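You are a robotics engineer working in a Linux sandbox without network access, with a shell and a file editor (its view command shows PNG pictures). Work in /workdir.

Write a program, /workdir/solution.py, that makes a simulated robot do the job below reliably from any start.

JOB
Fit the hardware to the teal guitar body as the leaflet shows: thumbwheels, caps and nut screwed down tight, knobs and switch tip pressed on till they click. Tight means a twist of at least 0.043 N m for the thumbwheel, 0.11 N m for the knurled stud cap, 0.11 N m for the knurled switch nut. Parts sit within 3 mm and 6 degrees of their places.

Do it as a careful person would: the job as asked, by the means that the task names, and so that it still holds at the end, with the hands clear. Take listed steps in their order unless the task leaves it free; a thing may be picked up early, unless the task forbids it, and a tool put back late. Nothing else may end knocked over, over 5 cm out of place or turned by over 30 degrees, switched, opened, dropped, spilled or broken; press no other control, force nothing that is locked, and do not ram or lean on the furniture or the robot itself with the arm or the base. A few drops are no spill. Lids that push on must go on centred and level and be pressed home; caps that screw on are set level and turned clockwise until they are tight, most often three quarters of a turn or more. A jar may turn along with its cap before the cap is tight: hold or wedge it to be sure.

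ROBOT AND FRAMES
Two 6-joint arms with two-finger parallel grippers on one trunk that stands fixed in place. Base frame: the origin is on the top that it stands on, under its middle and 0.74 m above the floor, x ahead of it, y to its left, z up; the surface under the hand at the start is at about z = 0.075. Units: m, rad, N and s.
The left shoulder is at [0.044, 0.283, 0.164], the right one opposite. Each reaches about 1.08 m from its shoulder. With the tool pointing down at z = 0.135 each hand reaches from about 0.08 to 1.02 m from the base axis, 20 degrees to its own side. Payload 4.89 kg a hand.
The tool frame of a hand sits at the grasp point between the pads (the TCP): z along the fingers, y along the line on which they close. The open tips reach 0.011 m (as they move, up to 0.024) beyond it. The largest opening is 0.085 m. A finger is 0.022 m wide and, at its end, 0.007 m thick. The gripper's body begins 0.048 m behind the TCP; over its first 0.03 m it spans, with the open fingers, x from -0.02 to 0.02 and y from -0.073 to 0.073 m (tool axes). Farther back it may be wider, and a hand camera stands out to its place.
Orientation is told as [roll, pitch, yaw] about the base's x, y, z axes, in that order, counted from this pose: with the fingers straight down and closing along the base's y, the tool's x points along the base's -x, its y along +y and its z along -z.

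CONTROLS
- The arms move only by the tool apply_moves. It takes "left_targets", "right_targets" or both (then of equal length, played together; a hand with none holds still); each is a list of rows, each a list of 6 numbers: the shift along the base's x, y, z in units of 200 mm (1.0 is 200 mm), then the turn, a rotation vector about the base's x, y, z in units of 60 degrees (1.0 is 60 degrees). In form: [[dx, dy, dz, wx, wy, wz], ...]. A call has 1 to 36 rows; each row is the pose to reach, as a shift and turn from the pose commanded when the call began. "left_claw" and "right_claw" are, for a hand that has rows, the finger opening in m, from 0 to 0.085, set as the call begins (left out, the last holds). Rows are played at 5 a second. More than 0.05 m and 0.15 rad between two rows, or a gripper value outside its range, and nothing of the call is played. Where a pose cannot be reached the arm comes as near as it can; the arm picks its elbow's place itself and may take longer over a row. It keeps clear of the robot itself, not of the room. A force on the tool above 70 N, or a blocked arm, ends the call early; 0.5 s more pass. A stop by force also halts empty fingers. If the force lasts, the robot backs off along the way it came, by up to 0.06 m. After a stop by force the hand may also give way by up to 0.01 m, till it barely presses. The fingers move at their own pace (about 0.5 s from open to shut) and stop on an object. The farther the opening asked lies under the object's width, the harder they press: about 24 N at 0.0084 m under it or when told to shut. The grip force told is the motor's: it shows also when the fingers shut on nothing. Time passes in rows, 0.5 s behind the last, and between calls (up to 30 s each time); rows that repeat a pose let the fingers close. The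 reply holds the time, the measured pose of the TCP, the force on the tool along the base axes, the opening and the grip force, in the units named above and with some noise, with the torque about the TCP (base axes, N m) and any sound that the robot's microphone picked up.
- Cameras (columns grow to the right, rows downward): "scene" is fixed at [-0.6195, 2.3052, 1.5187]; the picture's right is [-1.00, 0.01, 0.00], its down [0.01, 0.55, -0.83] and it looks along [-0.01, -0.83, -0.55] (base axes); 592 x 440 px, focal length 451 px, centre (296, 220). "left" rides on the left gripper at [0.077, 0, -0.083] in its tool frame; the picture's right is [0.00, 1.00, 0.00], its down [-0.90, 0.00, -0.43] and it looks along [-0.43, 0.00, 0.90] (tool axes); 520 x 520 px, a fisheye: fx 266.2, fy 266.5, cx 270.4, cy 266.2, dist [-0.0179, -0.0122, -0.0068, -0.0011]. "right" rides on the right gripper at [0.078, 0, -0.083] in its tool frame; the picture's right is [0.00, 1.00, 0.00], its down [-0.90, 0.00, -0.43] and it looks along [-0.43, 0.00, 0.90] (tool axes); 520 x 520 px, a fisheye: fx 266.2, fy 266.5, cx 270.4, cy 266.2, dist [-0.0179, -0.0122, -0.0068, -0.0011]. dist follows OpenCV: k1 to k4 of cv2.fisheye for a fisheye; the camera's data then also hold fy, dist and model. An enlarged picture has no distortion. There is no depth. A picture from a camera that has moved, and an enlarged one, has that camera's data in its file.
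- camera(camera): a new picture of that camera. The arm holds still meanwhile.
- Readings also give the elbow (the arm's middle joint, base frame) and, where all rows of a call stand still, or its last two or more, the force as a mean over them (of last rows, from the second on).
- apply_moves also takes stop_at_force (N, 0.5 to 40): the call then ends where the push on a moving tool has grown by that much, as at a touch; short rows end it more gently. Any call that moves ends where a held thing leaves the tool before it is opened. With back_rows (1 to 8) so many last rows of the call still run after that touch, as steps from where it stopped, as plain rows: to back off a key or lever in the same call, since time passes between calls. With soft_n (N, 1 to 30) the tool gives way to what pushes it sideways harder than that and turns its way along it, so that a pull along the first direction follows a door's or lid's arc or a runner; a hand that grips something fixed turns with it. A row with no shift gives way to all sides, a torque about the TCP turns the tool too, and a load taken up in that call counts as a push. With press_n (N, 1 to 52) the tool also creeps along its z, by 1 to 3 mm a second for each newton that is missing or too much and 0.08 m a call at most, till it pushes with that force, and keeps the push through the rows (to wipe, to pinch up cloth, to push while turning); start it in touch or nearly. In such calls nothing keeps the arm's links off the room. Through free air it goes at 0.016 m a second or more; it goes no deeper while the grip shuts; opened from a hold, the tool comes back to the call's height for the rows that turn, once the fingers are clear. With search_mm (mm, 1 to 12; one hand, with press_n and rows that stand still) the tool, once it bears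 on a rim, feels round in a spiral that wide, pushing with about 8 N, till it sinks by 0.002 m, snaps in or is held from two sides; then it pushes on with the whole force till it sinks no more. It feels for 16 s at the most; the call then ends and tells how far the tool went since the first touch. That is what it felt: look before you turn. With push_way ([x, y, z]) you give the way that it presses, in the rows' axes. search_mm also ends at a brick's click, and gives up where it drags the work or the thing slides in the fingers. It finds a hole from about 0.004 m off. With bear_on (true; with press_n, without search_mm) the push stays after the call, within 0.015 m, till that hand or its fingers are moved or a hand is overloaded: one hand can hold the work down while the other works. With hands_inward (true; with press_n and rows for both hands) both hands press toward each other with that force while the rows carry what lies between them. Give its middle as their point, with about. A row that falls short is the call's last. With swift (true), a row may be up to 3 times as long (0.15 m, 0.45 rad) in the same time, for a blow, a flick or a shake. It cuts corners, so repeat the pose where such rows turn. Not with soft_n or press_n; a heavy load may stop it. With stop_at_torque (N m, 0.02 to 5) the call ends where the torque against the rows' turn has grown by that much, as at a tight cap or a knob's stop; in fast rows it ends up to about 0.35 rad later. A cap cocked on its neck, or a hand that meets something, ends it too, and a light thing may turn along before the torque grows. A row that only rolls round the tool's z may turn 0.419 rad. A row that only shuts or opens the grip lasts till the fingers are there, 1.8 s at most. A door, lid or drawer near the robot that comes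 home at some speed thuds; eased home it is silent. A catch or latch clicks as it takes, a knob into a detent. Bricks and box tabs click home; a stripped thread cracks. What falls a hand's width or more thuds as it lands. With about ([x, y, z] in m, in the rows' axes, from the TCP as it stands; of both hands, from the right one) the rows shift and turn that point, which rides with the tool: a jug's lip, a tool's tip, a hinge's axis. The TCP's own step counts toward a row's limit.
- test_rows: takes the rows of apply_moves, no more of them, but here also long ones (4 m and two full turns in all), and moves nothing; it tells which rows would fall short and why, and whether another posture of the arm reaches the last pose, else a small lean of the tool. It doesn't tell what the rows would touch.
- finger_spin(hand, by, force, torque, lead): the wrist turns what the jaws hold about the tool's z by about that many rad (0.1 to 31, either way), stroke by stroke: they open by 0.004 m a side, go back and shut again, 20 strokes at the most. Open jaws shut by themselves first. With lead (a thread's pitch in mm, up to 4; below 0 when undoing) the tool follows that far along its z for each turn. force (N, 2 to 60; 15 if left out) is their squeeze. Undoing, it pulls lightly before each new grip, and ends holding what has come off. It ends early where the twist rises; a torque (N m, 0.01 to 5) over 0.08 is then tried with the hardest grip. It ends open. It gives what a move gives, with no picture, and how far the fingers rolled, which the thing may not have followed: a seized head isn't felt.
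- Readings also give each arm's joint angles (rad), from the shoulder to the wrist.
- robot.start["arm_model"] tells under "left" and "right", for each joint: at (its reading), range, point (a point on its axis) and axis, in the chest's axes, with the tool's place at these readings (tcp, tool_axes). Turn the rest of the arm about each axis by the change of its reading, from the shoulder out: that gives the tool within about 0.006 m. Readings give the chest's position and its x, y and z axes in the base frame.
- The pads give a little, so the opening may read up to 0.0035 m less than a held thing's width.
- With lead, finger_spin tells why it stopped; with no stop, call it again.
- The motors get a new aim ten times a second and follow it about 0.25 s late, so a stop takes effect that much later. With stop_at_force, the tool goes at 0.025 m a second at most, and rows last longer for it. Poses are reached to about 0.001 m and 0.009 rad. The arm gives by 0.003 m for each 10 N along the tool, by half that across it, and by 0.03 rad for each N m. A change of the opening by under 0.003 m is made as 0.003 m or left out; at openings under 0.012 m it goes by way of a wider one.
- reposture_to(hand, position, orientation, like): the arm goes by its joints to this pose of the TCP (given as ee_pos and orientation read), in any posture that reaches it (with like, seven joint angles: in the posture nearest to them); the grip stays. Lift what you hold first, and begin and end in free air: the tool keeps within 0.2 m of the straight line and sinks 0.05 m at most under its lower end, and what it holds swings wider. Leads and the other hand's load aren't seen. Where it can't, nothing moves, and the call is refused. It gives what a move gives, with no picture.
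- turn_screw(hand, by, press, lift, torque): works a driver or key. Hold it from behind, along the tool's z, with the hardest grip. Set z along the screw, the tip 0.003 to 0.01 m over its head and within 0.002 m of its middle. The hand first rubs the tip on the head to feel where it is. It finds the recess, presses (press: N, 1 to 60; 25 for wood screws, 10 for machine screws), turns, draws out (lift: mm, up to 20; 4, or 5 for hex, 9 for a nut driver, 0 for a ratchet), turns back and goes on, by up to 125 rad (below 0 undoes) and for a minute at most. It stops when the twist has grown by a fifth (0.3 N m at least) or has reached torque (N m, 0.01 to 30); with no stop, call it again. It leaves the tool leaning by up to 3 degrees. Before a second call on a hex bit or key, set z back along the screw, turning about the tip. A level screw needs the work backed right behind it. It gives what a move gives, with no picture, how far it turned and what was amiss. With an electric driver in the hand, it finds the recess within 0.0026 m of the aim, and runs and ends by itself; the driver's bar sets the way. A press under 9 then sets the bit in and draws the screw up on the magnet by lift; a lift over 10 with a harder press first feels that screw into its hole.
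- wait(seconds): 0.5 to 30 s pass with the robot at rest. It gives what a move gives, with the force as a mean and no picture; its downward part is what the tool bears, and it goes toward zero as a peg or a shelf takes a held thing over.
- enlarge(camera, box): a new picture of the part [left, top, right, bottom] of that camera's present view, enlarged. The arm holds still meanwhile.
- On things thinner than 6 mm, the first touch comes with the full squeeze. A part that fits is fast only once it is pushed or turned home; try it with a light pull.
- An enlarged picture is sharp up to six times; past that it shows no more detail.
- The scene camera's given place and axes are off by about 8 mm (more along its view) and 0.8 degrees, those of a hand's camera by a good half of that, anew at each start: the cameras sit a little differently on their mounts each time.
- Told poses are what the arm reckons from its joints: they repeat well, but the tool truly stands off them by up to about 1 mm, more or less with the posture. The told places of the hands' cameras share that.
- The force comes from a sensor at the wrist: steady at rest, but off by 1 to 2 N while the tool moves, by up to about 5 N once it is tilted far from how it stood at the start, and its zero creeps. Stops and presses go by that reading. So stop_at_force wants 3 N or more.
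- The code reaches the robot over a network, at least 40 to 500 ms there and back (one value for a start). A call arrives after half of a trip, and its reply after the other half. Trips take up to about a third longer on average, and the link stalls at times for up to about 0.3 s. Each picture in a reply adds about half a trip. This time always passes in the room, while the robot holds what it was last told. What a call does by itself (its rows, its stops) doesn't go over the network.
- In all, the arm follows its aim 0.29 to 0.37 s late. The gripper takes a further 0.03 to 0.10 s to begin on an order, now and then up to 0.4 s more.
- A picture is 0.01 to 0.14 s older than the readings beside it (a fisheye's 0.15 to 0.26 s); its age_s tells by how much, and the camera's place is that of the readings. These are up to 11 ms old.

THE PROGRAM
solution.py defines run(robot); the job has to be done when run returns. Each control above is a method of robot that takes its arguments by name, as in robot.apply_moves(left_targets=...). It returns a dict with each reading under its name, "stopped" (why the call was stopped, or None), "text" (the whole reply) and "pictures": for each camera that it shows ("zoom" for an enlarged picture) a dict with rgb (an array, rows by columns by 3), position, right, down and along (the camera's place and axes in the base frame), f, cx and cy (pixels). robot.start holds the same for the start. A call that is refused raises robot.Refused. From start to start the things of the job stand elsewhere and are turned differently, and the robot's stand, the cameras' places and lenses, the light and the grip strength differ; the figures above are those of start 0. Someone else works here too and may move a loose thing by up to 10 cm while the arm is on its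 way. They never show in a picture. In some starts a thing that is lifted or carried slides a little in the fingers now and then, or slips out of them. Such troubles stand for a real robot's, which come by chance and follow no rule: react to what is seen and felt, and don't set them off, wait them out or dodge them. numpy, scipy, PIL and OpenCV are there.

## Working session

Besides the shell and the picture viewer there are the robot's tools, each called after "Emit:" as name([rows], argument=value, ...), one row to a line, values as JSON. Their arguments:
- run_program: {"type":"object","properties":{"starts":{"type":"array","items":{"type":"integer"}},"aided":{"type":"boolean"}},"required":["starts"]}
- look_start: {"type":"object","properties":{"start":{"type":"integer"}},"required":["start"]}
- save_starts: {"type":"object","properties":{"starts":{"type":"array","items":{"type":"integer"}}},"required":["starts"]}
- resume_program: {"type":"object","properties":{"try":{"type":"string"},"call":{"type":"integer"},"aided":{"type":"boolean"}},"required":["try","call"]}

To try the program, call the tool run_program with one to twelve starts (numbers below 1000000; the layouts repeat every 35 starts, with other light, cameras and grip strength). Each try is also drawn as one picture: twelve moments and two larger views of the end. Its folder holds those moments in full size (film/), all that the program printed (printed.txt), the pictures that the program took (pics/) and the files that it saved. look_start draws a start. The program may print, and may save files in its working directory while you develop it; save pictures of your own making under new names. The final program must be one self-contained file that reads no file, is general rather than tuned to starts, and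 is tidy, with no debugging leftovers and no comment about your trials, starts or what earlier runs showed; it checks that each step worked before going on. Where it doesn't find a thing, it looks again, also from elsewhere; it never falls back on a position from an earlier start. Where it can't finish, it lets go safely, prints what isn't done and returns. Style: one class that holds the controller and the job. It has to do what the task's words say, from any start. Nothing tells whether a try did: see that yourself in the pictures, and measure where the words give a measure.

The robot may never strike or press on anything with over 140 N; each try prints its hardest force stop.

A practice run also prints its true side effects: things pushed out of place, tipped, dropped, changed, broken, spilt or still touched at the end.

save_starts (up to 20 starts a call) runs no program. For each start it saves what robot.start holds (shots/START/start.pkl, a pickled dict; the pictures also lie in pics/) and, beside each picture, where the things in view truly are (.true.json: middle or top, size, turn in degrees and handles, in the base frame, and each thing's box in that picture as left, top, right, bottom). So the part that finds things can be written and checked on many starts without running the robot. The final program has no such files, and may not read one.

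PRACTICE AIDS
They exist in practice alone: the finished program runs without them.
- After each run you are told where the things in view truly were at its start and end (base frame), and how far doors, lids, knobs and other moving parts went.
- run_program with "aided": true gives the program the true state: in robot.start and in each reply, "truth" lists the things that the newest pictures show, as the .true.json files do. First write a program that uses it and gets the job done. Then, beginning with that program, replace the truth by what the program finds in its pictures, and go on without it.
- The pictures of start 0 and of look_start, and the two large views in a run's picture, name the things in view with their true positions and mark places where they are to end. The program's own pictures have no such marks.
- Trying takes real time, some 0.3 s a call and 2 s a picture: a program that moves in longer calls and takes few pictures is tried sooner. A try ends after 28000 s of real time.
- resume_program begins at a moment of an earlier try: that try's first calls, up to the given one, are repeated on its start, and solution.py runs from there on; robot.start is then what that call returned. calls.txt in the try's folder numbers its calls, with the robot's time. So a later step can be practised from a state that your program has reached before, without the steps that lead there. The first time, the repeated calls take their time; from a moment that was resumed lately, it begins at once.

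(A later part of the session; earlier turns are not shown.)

```bash
cd /workdir && cat src/60_find.py
```

```text
    # ------------------------------------------------------------------------ finding things

    def get_ready(self):
        """Draws both hands back from the shelf, and calibrates their cameras."""
        for hand in reversed(HANDS):
            back = self.stance(hand)
            back[0] = min(back[0], 0.42)
            self.follow(hand, [back, self.parking(hand)], FULL_OPEN)
        for hand in HANDS:
            told, tried = self.mount[hand], []
            for y in STATIONS[hand] * 2:
                self.go_to(hand, [0.46 - 0.04 * len(tried), y, 0.29, 0, 0])
                self.mount[hand] = told
                tried.append((self.calibrate(hand), self.mount[hand]))
                if tried[-1][0] > 0.88:
                    break
            self.mount[hand] = max(tried, key=lambda entry: entry[0])[1]

    def scan(self, hand, y):
        """Two views that show a strip of the bench from the shelf to the robot."""
        extra, views = 0 if self.shelf is None else max(self.shelf - 0.63, 0), []
        stops = [(0.46 + extra, 0.0, 0.34 + extra, 0.68 + extra), (0.43, 0.445, 0.07, 0.42)]
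        for x, tilt, near, far in sorted(stops, key=lambda stop: abs(stop[1] - self.stance(hand)[4])):
            if self.go_to(hand, [x, y, 0.29, 0, tilt]):
                views.append(self.look(hand, [(near, y, 0), (far, y, 0)], 5 * MM))
        return views

    def survey(self, shift=0.0):
        """Looks over the whole bench."""
        views = [view for hand in HANDS for y in STATIONS[hand] for view in self.scan(hand, y + shift)]
        first = self.body is None
        if not self.find_body(views) and first:
            return
        if first:
            self.shelf = shelf_front(views, self.outline().real.max() - 0.01)
            self.kit = kit_corner(views, self.shelf, self.outline().imag.min() - 0.02)
        self.take_stock(views, thorough=not first)

    def find_body(self, views):
        outline = np.vstack([polygon(BODY_OUTLINE, -2, 5), copies(cavity_edges, CAVITIES)(UP)])
        found = [match for view in views
                 for match in matches(view, outline, BODY_TOP, np.radians(np.arange(0, 360, 3)), 3 * MM, 1)]
        poses = [pose for _, pose in sorted(found, key=lambda match: -match[0])[:2]]
        if not poses:
            return False
        pose, quality = best_fit(views, self.body_edges(), poses + [self.body] * (self.body is not None),
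                                 (4, 4, 0.3, 0.002, 0.002, 0.03), (5, 4, 2.5, 1.8, 1.2))
        if quality > 0.55:
            self.body = flat(*pose[:2, 3], BODY_TOP, heading(pose))
        return quality > 0.55

    def body_edges(self):
        """The model of the body as it looks now: its bare fixtures, and the parts that are on it."""
        fitted = [step for step in self.steps if step.on]
        bare = [placed(model, at(*place)) for model, places in FIXTURES for place in places
                if all(abs(spot(step.site) - complex(*place) * MM) > 0.01 for step in fitted)]
        return joined(*bare, *(placed(step.shape.edges, step.site @ frame(UP * step.final)) for step in fitted))

    def ground_under(self, where):
        if outside(self.outline(), where) == 0:
            return BODY_TOP
        on_board = self.board is not None and outside(prism(carry(self.board, BOARD))[0], where) == 0
        return BOARD_TOP if on_board else 0.0

    def may_lie_there(self, thing):
        """Whether a match stands on the ground of its place, within the bench, and is no part of the body."""
        where, level = spot(thing.pose), thing.pose[2, 3]
        if level == PEG_SEAT:
            return self.board is not None and abs(carry(self.board, PEGS)[:, :2] @ [1, 1j] - where).min() < 6 * MM
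        in_kit = self.kit is not None and where.real > self.kit[0] + 0.02 and where.imag < self.kit[1] - 0.02
        on_site = any(abs(spot(self.site(step)) - where) < 0.012 for step in self.steps
                      if step.on or step.shape.round and thing.shape.length < 0.02)
        return (level == self.ground_under(where) and where.real < self.shelf and not in_kit and not on_site
                and abs(where.imag - self.body[1, 3]) < 0.62 and all(abs(where - b) > 0.08 for b in self.base.values()))

    def take_stock(self, views, thorough):
        """Notes the peg board and the loose parts that these views show.

        A thorough search also covers parts that have fallen over, or lie on the board or the body.
        """
        boards = [match for view in views for match in
                  matches(view, rectangle(0, 0, 5, 120, 120, 4), 0, np.radians(np.arange(0, 90, 3)), 1.5 * MM, 1)]
        score, board = max(boards, key=lambda match: match[0], default=(0, None))
        self.board = board if score > 0.72 else self.board
        wanted = Counter(step.name for step in self.steps if not step.on)
        wanted.subtract([self.load.shape.name] if self.load else [])
        things = [thing for thing in self.loose if not any(
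            in_picture(view, project(view, carry(thing.pose, thing.shape.hull))).all() for view in views)]
        for shape in (shape for shape in SHAPES.values() if wanted[shape.name] > 0):
            usual_rest = "lying" if shape.name == "switch tip" else "upright"
            usual = [PEG_SEAT if shape.name in ON_PEGS else 0.0] * (shape.rest == usual_rest)
            for level in {*usual, 0.0, BOARD_TOP, BODY_TOP} if thorough else usual:
                for thing in (thing for view in views for thing in candidates(view, shape, level)):
                    thing.score -= 0.05 * (level not in usual) + 0.12 * sum(
                        name == shape.name and abs(where - spot(thing.pose)) < 0.01 for name, where in self.mistaken)
                    things += [thing] * bool(self.may_lie_there(thing))
        self.loose = distinct(things, wanted)

    def look_around(self, hand, where):
        """Looks over the strip of the bench where something has moved or fallen."""
        views = self.scan(hand, where.imag)
        if abs(where.imag - self.body[1, 3]) < 0.1:
            self.find_body(views)
        self.take_stock(views, thorough=True)

    def find(self, name):
        """A loose part of this name, looked for again from other places if none is known."""
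        for shift in (0.0, 0.12, -0.1, None):
            things = [thing for thing in self.loose if thing.shape.name == name]
            if things:
                return max(things, key=lambda thing: (thing.pose[2, 3] >= BODY_TOP, thing.score))
            if shift is not None:
                self.survey(shift + self.chance.uniform(-0.02, 0.02))
        raise LookupError(f"no {name} is to be seen")

    def sight(self, hand, thing):
        """Measures a loose thing from close by. Tells whether it is still there."""
        view = self.look(hand, carry(thing.pose, thing.shape.hull), 0.012)
        reach = np.linalg.norm(thing.shape.hull[:, :2], axis=1).max() + 0.012
        area, fits = (thing.pose[:2, 3] - reach, thing.pose[:2, 3] + reach), []
        for shape in (shape for shape in SHAPES.values() if shape.name == thing.shape.name):
            for found in candidates(view, shape, thing.pose[2, 3], area, 1):
                poses = [found.pose] + [found.pose @ flat(0, 0, 0, np.pi)] * (shape.rest == "lying")
                fits.append((*best_fit([view], shape.edges, poses, level_slack(shape, 2)), shape))
        pose, quality, shape = max(fits, key=lambda fit: fit[1], default=(None, 0, None))
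        if quality > 0.5:
            thing.shape, thing.pose = shape, flat(*pose[:2, 3], thing.pose[2, 3], heading(pose))
        return quality > 0.5

    def locate(self, hand, step):
        """Measures a step's site from close by, past the load, and sets the body's pose by it."""
        expected = self.site(step)
        points = carry(expected, step.marks[0](UP + forward(0))[:, :3])
        view = self.look(hand, points, 8 * MM)
        cover(view, carry(view.tool @ self.load.held, self.load.shape.hull))
        poses = [expected, slid_onto_edges(view, step.marks[0], expected, 4 * MM)]
        pose, quality = best_fit([view], step.marks[0], poses, level_slack(step.shape, 1.5))
        for marks in step.marks[1:]:
            pose, _ = refine([view], marks, pose, level_slack(step.shape, 0.5), (0.8, 0.6, 0.45, 0.45))
        if quality < 0.5 or abs(spot(pose) - spot(expected)) > 5 * MM:
            self.look_around(hand, spot(self.body))
            raise Trouble(f"the site of the {step.name} is not where it was")
        self.body = flat(*pose[:2, 3], BODY_TOP, heading(pose)) @ inverse(step.site)

    def measure_load(self, lean):
        """The load's pose in the hand, free to lean about the closing line by so much, and how well it fits."""
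        load = self.load
        expected = self.tool(load.hand) @ load.held
        view = self.look(load.hand, carry(expected, load.shape.hull), 5 * MM)
        slack = level_slack(load.shape, 1.5)
        slack[3 + np.abs(load.held[1, :2]).argmax()] = lean
        poses = [expected, slid_onto_edges(view, load.shape.edges, expected, 4 * MM)]
        pose, quality = best_fit([view], load.shape.edges, poses, slack)
        return inverse(view.tool) @ pose, quality

    def slide(self):
        """How far the load has moved in the fingers since it was taken."""
        held, quality = self.measure_load(1e-3 if self.load.shape.round else 0.05)
        moved = np.linalg.norm(carry(held, self.load.shape.hull) - carry(self.load.held, self.load.shape.hull), axis=1)
        return moved.max() if quality > 0.55 * self.load.quality else np.inf

    def inspect(self, hand, step):
        """The height of a step's part over the body's face, as seen.

        If it is not on its site, the body is measured anew; the second time in a row, it counts as lost.
        """
        shape = step.shape
        view = self.look(hand, carry(self.site(step, step.rest), shape.hull), 8 * MM)
        slack = level_slack(shape, 0.3)
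        slack[2] = 2
        poses = [self.site(step, foot) for foot in np.arange(step.final, step.top + 2 * MM, 2 * MM)]
        pose, quality = best_fit([view], shape.edges, poses, slack)
        missing = quality < 0.5 or abs(spot(pose) - spot(self.site(step))) > 2 * MM
        step.on, step.doubted = not (missing and step.doubted), missing and not step.doubted
        if missing:
            self.look_around(hand, spot(self.site(step)))
            raise Trouble(f"the {step.name} is not on its site")
        return pose[2, 3] - BODY_TOP
```

```bash
cd /workdir && cat src/70_job.py
```

```text
    # ------------------------------------------------------------------- taking and setting down

    def grasps(self, hand, thing, cramped):
        """The ways to take a thing; for one in a cramped place, many more of them.

        One that has fallen over is taken steeply, to be tumbled, where there is room for that.
        """
        shape, where = thing.shape, spot(thing.pose)
        across = heading(thing.pose) + np.pi / 2
        period = np.pi if not shape.round else np.pi / 36 if cramped else np.pi / 10
        sides = [(yaw, shape.width, 0.0) for yaw in self.yaws(hand, where, across, period)]
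        if shape.length < 0.075 and not shape.round and (cramped or shape.rest == "upright"):
            sides += [(yaw, shape.length, 0.2) for yaw in self.yaws(hand, where, across + np.pi / 2, np.pi)]
        shifts = (0, -18, 18, -34, 34) if shape.length > 0.08 else (0, -3.5, 3.5) if cramped else (0,)
        options = []
        for yaw, span, cost in sides:
            foot_first = shape.rest == "flipped" or shape.rest == "lying" and abs(wrap(yaw - across)) < 0.1
            ways = [(tilt, shift * MM, False) for tilt in TILTS for shift in shifts]
            for tilt, shift, tumbling in ways + [(TUMBLE_TILT, 0.0, True)] * bool(foot_first):
                low = grasp(thing, yaw, tilt, span, shift, tumbling)
                price = cost + 15 * abs(shift) + (-1 if tumbling else max(0.8 * tilt, -1.3 * tilt))
                options += [Record(stances=[backed_off(low, 0.06), low + RAISE * 0.016, low], gap=span + spare, span=span,
                                   shift=shift, tumbling=tumbling, cost=price + 25 * (0.012 - spare))
                            for spare in (RELEASE, 0.012)[:2 - cramped]]
        return options

    def take(self, thing):
        """Takes a loose thing with whichever hand can, after a close look."""
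        near = "left" if thing.pose[1, 3] > self.body[1, 3] / 2 else "right"
        for hand, cramped in ((near, False), (near, True), (OTHER[near], False)):
            for _ in range(3):
                option = self.go(hand, self.grasps(hand, thing, cramped), but=thing)
                if not option:
                    break
                shape, before = thing.shape, thing.pose
                if not self.sight(hand, thing):
                    self.mistaken.append((shape.name, spot(before)))
                    self.loose.remove(thing)
                    self.look_around(hand, spot(before))
                    raise Trouble(f"the {shape.name} is not where it was seen")
                turned = wrap(heading(thing.pose) - heading(before), 2 * np.pi if shape.rest == "lying" else np.pi)
                if thing.shape is shape and abs(spot(thing.pose) - spot(before)) < 3 * MM and (
                        shape.round or abs(turned) < 0.15):
                    yaw, tilt = option.stances[-1][3:]
                    return self.close_on(hand, thing, yaw + (0 if shape.round else turned), tilt, option)
        raise Trouble(f"there is no way to take the {thing.shape.name}")

    def close_on(self, hand, thing, yaw, tilt, option):
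        shape = thing.shape
        low = grasp(thing, yaw, tilt, option.span, option.shift, option.tumbling)
        self.follow(hand, [low + RAISE * (shape.height - shape.grip + 4 * MM)])
        self.feel(hand, low, 5, 2 * MM)
        reached = self.height(hand) < low[2] + 2 * MM
        if reached:
            self.grip(hand, 0)
        self.loose.remove(thing)
        if not reached or not -3.5 * MM < self.gap(hand) - option.span < 1.5 * MM:
            self.mistaken.append((shape.name, spot(thing.pose)))
            self.grip(hand, option.gap)
            self.follow(hand, [low + RAISE * 0.016, backed_off(low, 0.06)], step=0.012)
            self.look_around(hand, spot(thing.pose))
            raise Trouble(f"the fingers did not get round the {shape.name}")
        pose = flat(*thing.pose[:3, 3], yaw - np.pi / 2) if shape.round else thing.pose
        self.load = Record(hand=hand, shape=shape, held=inverse(self.tool(hand)) @ pose, span=option.span,
                           gap=self.gap(hand), tilt=self.state[hand + "_orientation"][1], tumbling=option.tumbling,
                           handy=shape.rest == "upright" and abs(tilt) < 0.35 and option.shift == 0)
        self.load.held, self.load.quality = self.measure_load(1e-3)
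        self.feel(hand, low + RAISE * 0.016, 14, 4 * MM)
        if self.state["stopped"]:
            self.let_go()
            raise Trouble(f"the {shape.name} does not come free")
        self.follow(hand, [backed_off(low, 0.06)])

    def lose_load(self):
        """Notes that the load has left the fingers, and looks for it."""
        load, self.load = self.load, None
        where = spot(self.tool(load.hand))
        self.rise(load.hand, 0.02)
        self.look_around(load.hand, where)
        raise Trouble(f"the {load.shape.name} slipped out of the fingers")

    def setting(self, where, level, floor, yaw, tilt):
        """The stance with the load's middle over a spot and its foot on a level, the finger tips above floor."""
        hull = carry(frame(axes=tool_axes(yaw, tilt)) @ self.load.held, self.load.shape.hull)
        tips = tip_reach(self.load.span) * np.cos(tilt) + PAD_WIDTH / 2 * abs(np.sin(tilt))
        x, y, _ = hull.mean(axis=0)
        return np.array([where.real - x, where.imag - y, max(level - hull[:, 2].min(), floor + tips + 0.5 * MM), yaw, tilt])

    def let_go(self):
        load, self.load = self.load, None
        self.grip(load.hand, load.span + RELEASE)
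        self.rise(load.hand, 0.04)

    def free_spots(self, hand):
        """Spots on the bench with room for the load, the nearest and roomiest first."""
        x, y = np.mgrid[0.2:self.shelf:0.03, -0.42:0.43:0.03].reshape(2, -1)
        spots = x + 1j * (y + self.body[1, 3])
        radius = np.linalg.norm(self.load.shape.hull[:, :2], axis=1).max()
        room = clearance(self.obstacles(), np.array([[(s.real, s.imag, 0, radius)] for s in spots]), 0.08)
        reach = abs(spots - self.base[hand])
        cost = abs(spots - spot(self.tool(hand))) - 3 * room
        return [spots[k] for k in cost.argsort() if room[k] > 0.015 and 0.28 < reach[k] < 0.62]

    def put_down(self):
        """Sets the load on a free spot of the bench, tumbled by a quarter turn if it was taken for that."""
        load, options = self.load, []
        hand, tilt = load.hand, load.tilt - np.pi / 2 * load.tumbling
        shape = SHAPES[load.shape.name, TUMBLES_INTO[load.shape.rest]] if load.tumbling else load.shape
        for rank, where in enumerate(self.free_spots(hand)[:20]):
            for yaw in self.yaws(hand, where, period=np.pi / 6):
                low = self.setting(where, 0, 0, yaw, tilt)
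                thing = Record(shape=shape, pose=flat(where.real, where.imag, 0, heading(pose_of(low) @ load.held)), score=1)
                option = Record(stances=[low + RAISE * 0.03, low], gap=load.span + RELEASE, cost=0.01 * rank, thing=thing)
                if shape.rest != "upright":
                    foot_first, = self.yaws(hand, where, heading(thing.pose) + np.pi / 2, 2 * np.pi)
                    steep = grasp(thing, foot_first, TUMBLE_TILT, shape.width, 0, True)
                    option.stances += [low + RAISE * 0.1, backed_off(steep, 0.06), steep]
                options.append(option)
        option = self.go(hand, options)
        if not option:
            raise Trouble(f"there is no room to put the {shape.name} down")
        self.follow(hand, [option.stances[1] + RAISE * 0.012])
        self.feel(hand, option.stances[1] - RAISE * 2 * MM, 3.5)
        self.loose.append(option.thing)
        self.let_go()

    def fetch(self, name):
        """Ends with an upright part of this name in a hand."""
        thing = self.find(name)
        for attempt in range(6):
            self.take(thing)
            if self.load.handy or attempt > 1 and self.load.shape.rest == "upright":
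                return
            self.put_down()
            thing = self.loose[-1]
        raise Trouble(f"the {name} does not stay upright")

    # ------------------------------------------------------------------------------- fitting

    def onto_site(self, step, yaw):
        """The stance that has the load resting on a step's site, turned as near to yaw as its shape allows."""
        if not step.shape.round:
            yaw += wrap(heading(self.body) - heading(frame(axes=tool_axes(yaw, self.load.tilt)) @ self.load.held), np.pi)
        return self.setting(spot(self.site(step)), BODY_TOP + step.rest, BODY_TOP + step.floor, yaw, self.load.tilt)

    def seat(self, step):
        """Sets the load on a step's site and lets go of it."""
        load, options = self.load, []
        hand, where = load.hand, spot(self.site(step))
        ahead = step.shape.width if load.span > step.shape.width else step.shape.length
        for yaw in self.yaws(hand, where, *() if step.shape.round else (self.onto_site(step, 0)[3], np.pi)):
            low = self.onto_site(step, yaw)
            aside = low + RAISE * (0.045 - step.rest)
            aside[:3] -= forward(yaw) * (0.02 + ahead * (0.8 + 0.35 * load.tilt))
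            options.append(Record(stances=[aside, np.r_[low[:2], aside[2:]], low], gap=load.span + RELEASE, cost=0))
        option = self.go(hand, options)
        if not option or self.slide() > 0.8 * MM:
            self.put_down()
            raise Trouble(f"the {step.name} has to be taken anew")
        self.locate(hand, step)
        low = self.onto_site(step, option.stances[-1][3])
        over = low + RAISE * (step.top - step.rest + 4 * MM)
        self.follow(hand, [np.r_[low[:2], option.stances[0][2], low[3:]], over])
        self.clicked = False
        self.feel(hand, low - RAISE * 2 * MM, 4)
        if self.height(hand) > low[2] + 1.5 * MM:
            self.play(hand, [self.stance(hand)] * 3, press_n=7, search_mm=3, push_way=[0, 0, -1])
        if self.height(hand) > low[2] + 1.5 * MM or self.slide() > 2 * MM:
            self.follow(hand, [np.r_[self.stance(hand)[:2], over[2:]]], step=4 * MM)
            raise Trouble(f"the {step.name} does not go onto its site")
        step.on = True
        self.let_go()

    def stand_over(self, hand, step):
        """Holds a hand upright and open over a step's part. Returns its stance with the tips on the body's face."""
        where, options, gap = spot(self.site(step)), [], step.shape.width + RELEASE
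        for yaw in self.yaws(hand, where, *() if step.shape.round else (heading(self.body) + np.pi / 2, np.pi)):
            face = np.array([where.real, where.imag, BODY_TOP + tip_reach(step.shape.width), yaw, 0])
            options.append(Record(stances=[face + RAISE * 0.045, face + RAISE * max(step.floor + MM, step.final + MM)],
                                  gap=gap, cost=0.1 * abs(yaw - self.stance(hand)[3]), face=face))
        option = self.go(hand, options, but=step)
        if not option:
            raise Trouble(f"there is no way to the {step.name}")
        return option.face

    def screw_down(self, hand, step, face):
        """Screws a part down, a few turns at a time, until it is tight at the foot of its thread.

        Where the fingers slip before the ample twist that is asked at first, less is asked, but
        always more than the job needs.
        """
        foot, wide, margins = self.inspect(hand, step), step.shape.width + RELEASE + MM, [0.04, 0.025, 0.012]
        for _ in range(10):
            down = foot < step.final + 0.8 * MM
            turns = 0.6 if down else min((foot - step.final) / step.pitch + 0.5, 3)
            tips = max(foot + 0.5 * MM, step.floor + MM + turns * step.pitch)
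            self.follow(hand, [face + RAISE * (foot + step.shape.height + 3 * MM)], wide)
            self.feel(hand, face + RAISE * tips, 5, 2 * MM)
            if self.state["stopped"]:
                break
            twist = step.twist + (margins.pop(0) if down and len(margins) > 1 else margins[0])
            tight = self.spin(hand, turns, step.pitch, twist, 60 if down else 15)
            self.grip(hand, wide)
            foot = self.inspect(hand, step)
            if tight and foot > step.final + 2 * MM:
                self.spin(hand, -0.7, step.pitch, 2 * twist, 60)
                self.grip(hand, wide)
            elif tight and down:
                return
            elif tight:
                foot = step.final
        self.follow(hand, [face + RAISE * 0.045], wide, step=0.012)
        raise Trouble(f"the {step.name} does not screw down")

    def press_home(self, hand, step, face):
        """Presses on a part with the shut finger tips until it clicks."""
        self.inspect(hand, step)
        over = face + RAISE * (step.rest + step.shape.height + 4 * MM)
        for force in (26, 38):
            self.follow(hand, [over + RAISE * 0.01], 0)
            self.follow(hand, [over])
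            self.feel(hand, over - RAISE * (0.008 + 0.4 * MM * force), force, 0.7 * MM)
            foot = self.height(hand) - tip_reach(0) - BODY_TOP - step.shape.height
            if self.clicked or self.state["stopped"] and foot < step.final + 0.5 * MM:
                return
        raise Trouble(f"the {step.name} does not click home")

    def make_fast(self, step):
        """Screws or presses a part home if it needs that, and checks that it sits in its place."""
        hand = self.working or "right"
        face = self.stand_over(hand, step)
        if step.pitch:
            self.screw_down(hand, step, face)
        elif step.final < step.rest:
            self.press_home(hand, step, face)
        self.follow(hand, [np.r_[face[:2], face[2] + 0.045, self.stance(hand)[3], 0]], step=0.012)
        self.grip(hand, step.shape.width + 0.012)
        foot = self.inspect(hand, step)
        if foot > step.final + 2.5 * MM:
            step.on = False
            self.loose.append(Record(shape=step.shape, pose=self.site(step, foot), score=1))
            raise Trouble(f"the {step.name} sits too high")

    # ----------------------------------------------------------------------------------- job

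    def carry_out(self, step):
        """Fits one part, going on from wherever a setback has left it."""
        for self.setbacks in range(TRIES):
            try:
                if not step.on:
                    if self.load and (self.load.shape is not step.shape or self.setbacks % 3 == 2):
                        self.put_down()
                    if not self.load:
                        self.fetch(step.name)
                    self.seat(step)
                self.make_fast(step)
                step.done = True
                return
            except Trouble as trouble:
                print(f"Trying again: {trouble}.")
        raise Trouble(f"the {step.name} could not be fitted")

    def withdraw(self):
        """Puts down what is held and takes the hands clear."""
        self.setbacks = 0
        for action in (lambda: self.load and self.put_down(), lambda: self.working and self.park(self.working)):
            try:
                action()
            except (Trouble, self.robot.Refused) as trouble:
                print(f"While withdrawing: {trouble}.")

    def run(self):
        try:
            self.get_ready()
            for shift in (0.0, 0.12, -0.1):
                if self.body is None:
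                    self.survey(shift)
            if self.body is None:
                raise LookupError("the guitar body is not to be seen")
            for step in self.steps:
                self.carry_out(step)
        except (Trouble, LookupError, self.robot.Refused) as trouble:
            print(f"Stopping: {trouble}.")
        self.withdraw()
        left = [step.name for step in self.steps if not step.done]
        print("Not done: " + ", ".join(left) + "." if left else "All parts are fitted.")


def run(robot):
    GuitarFitter(robot).run()
```

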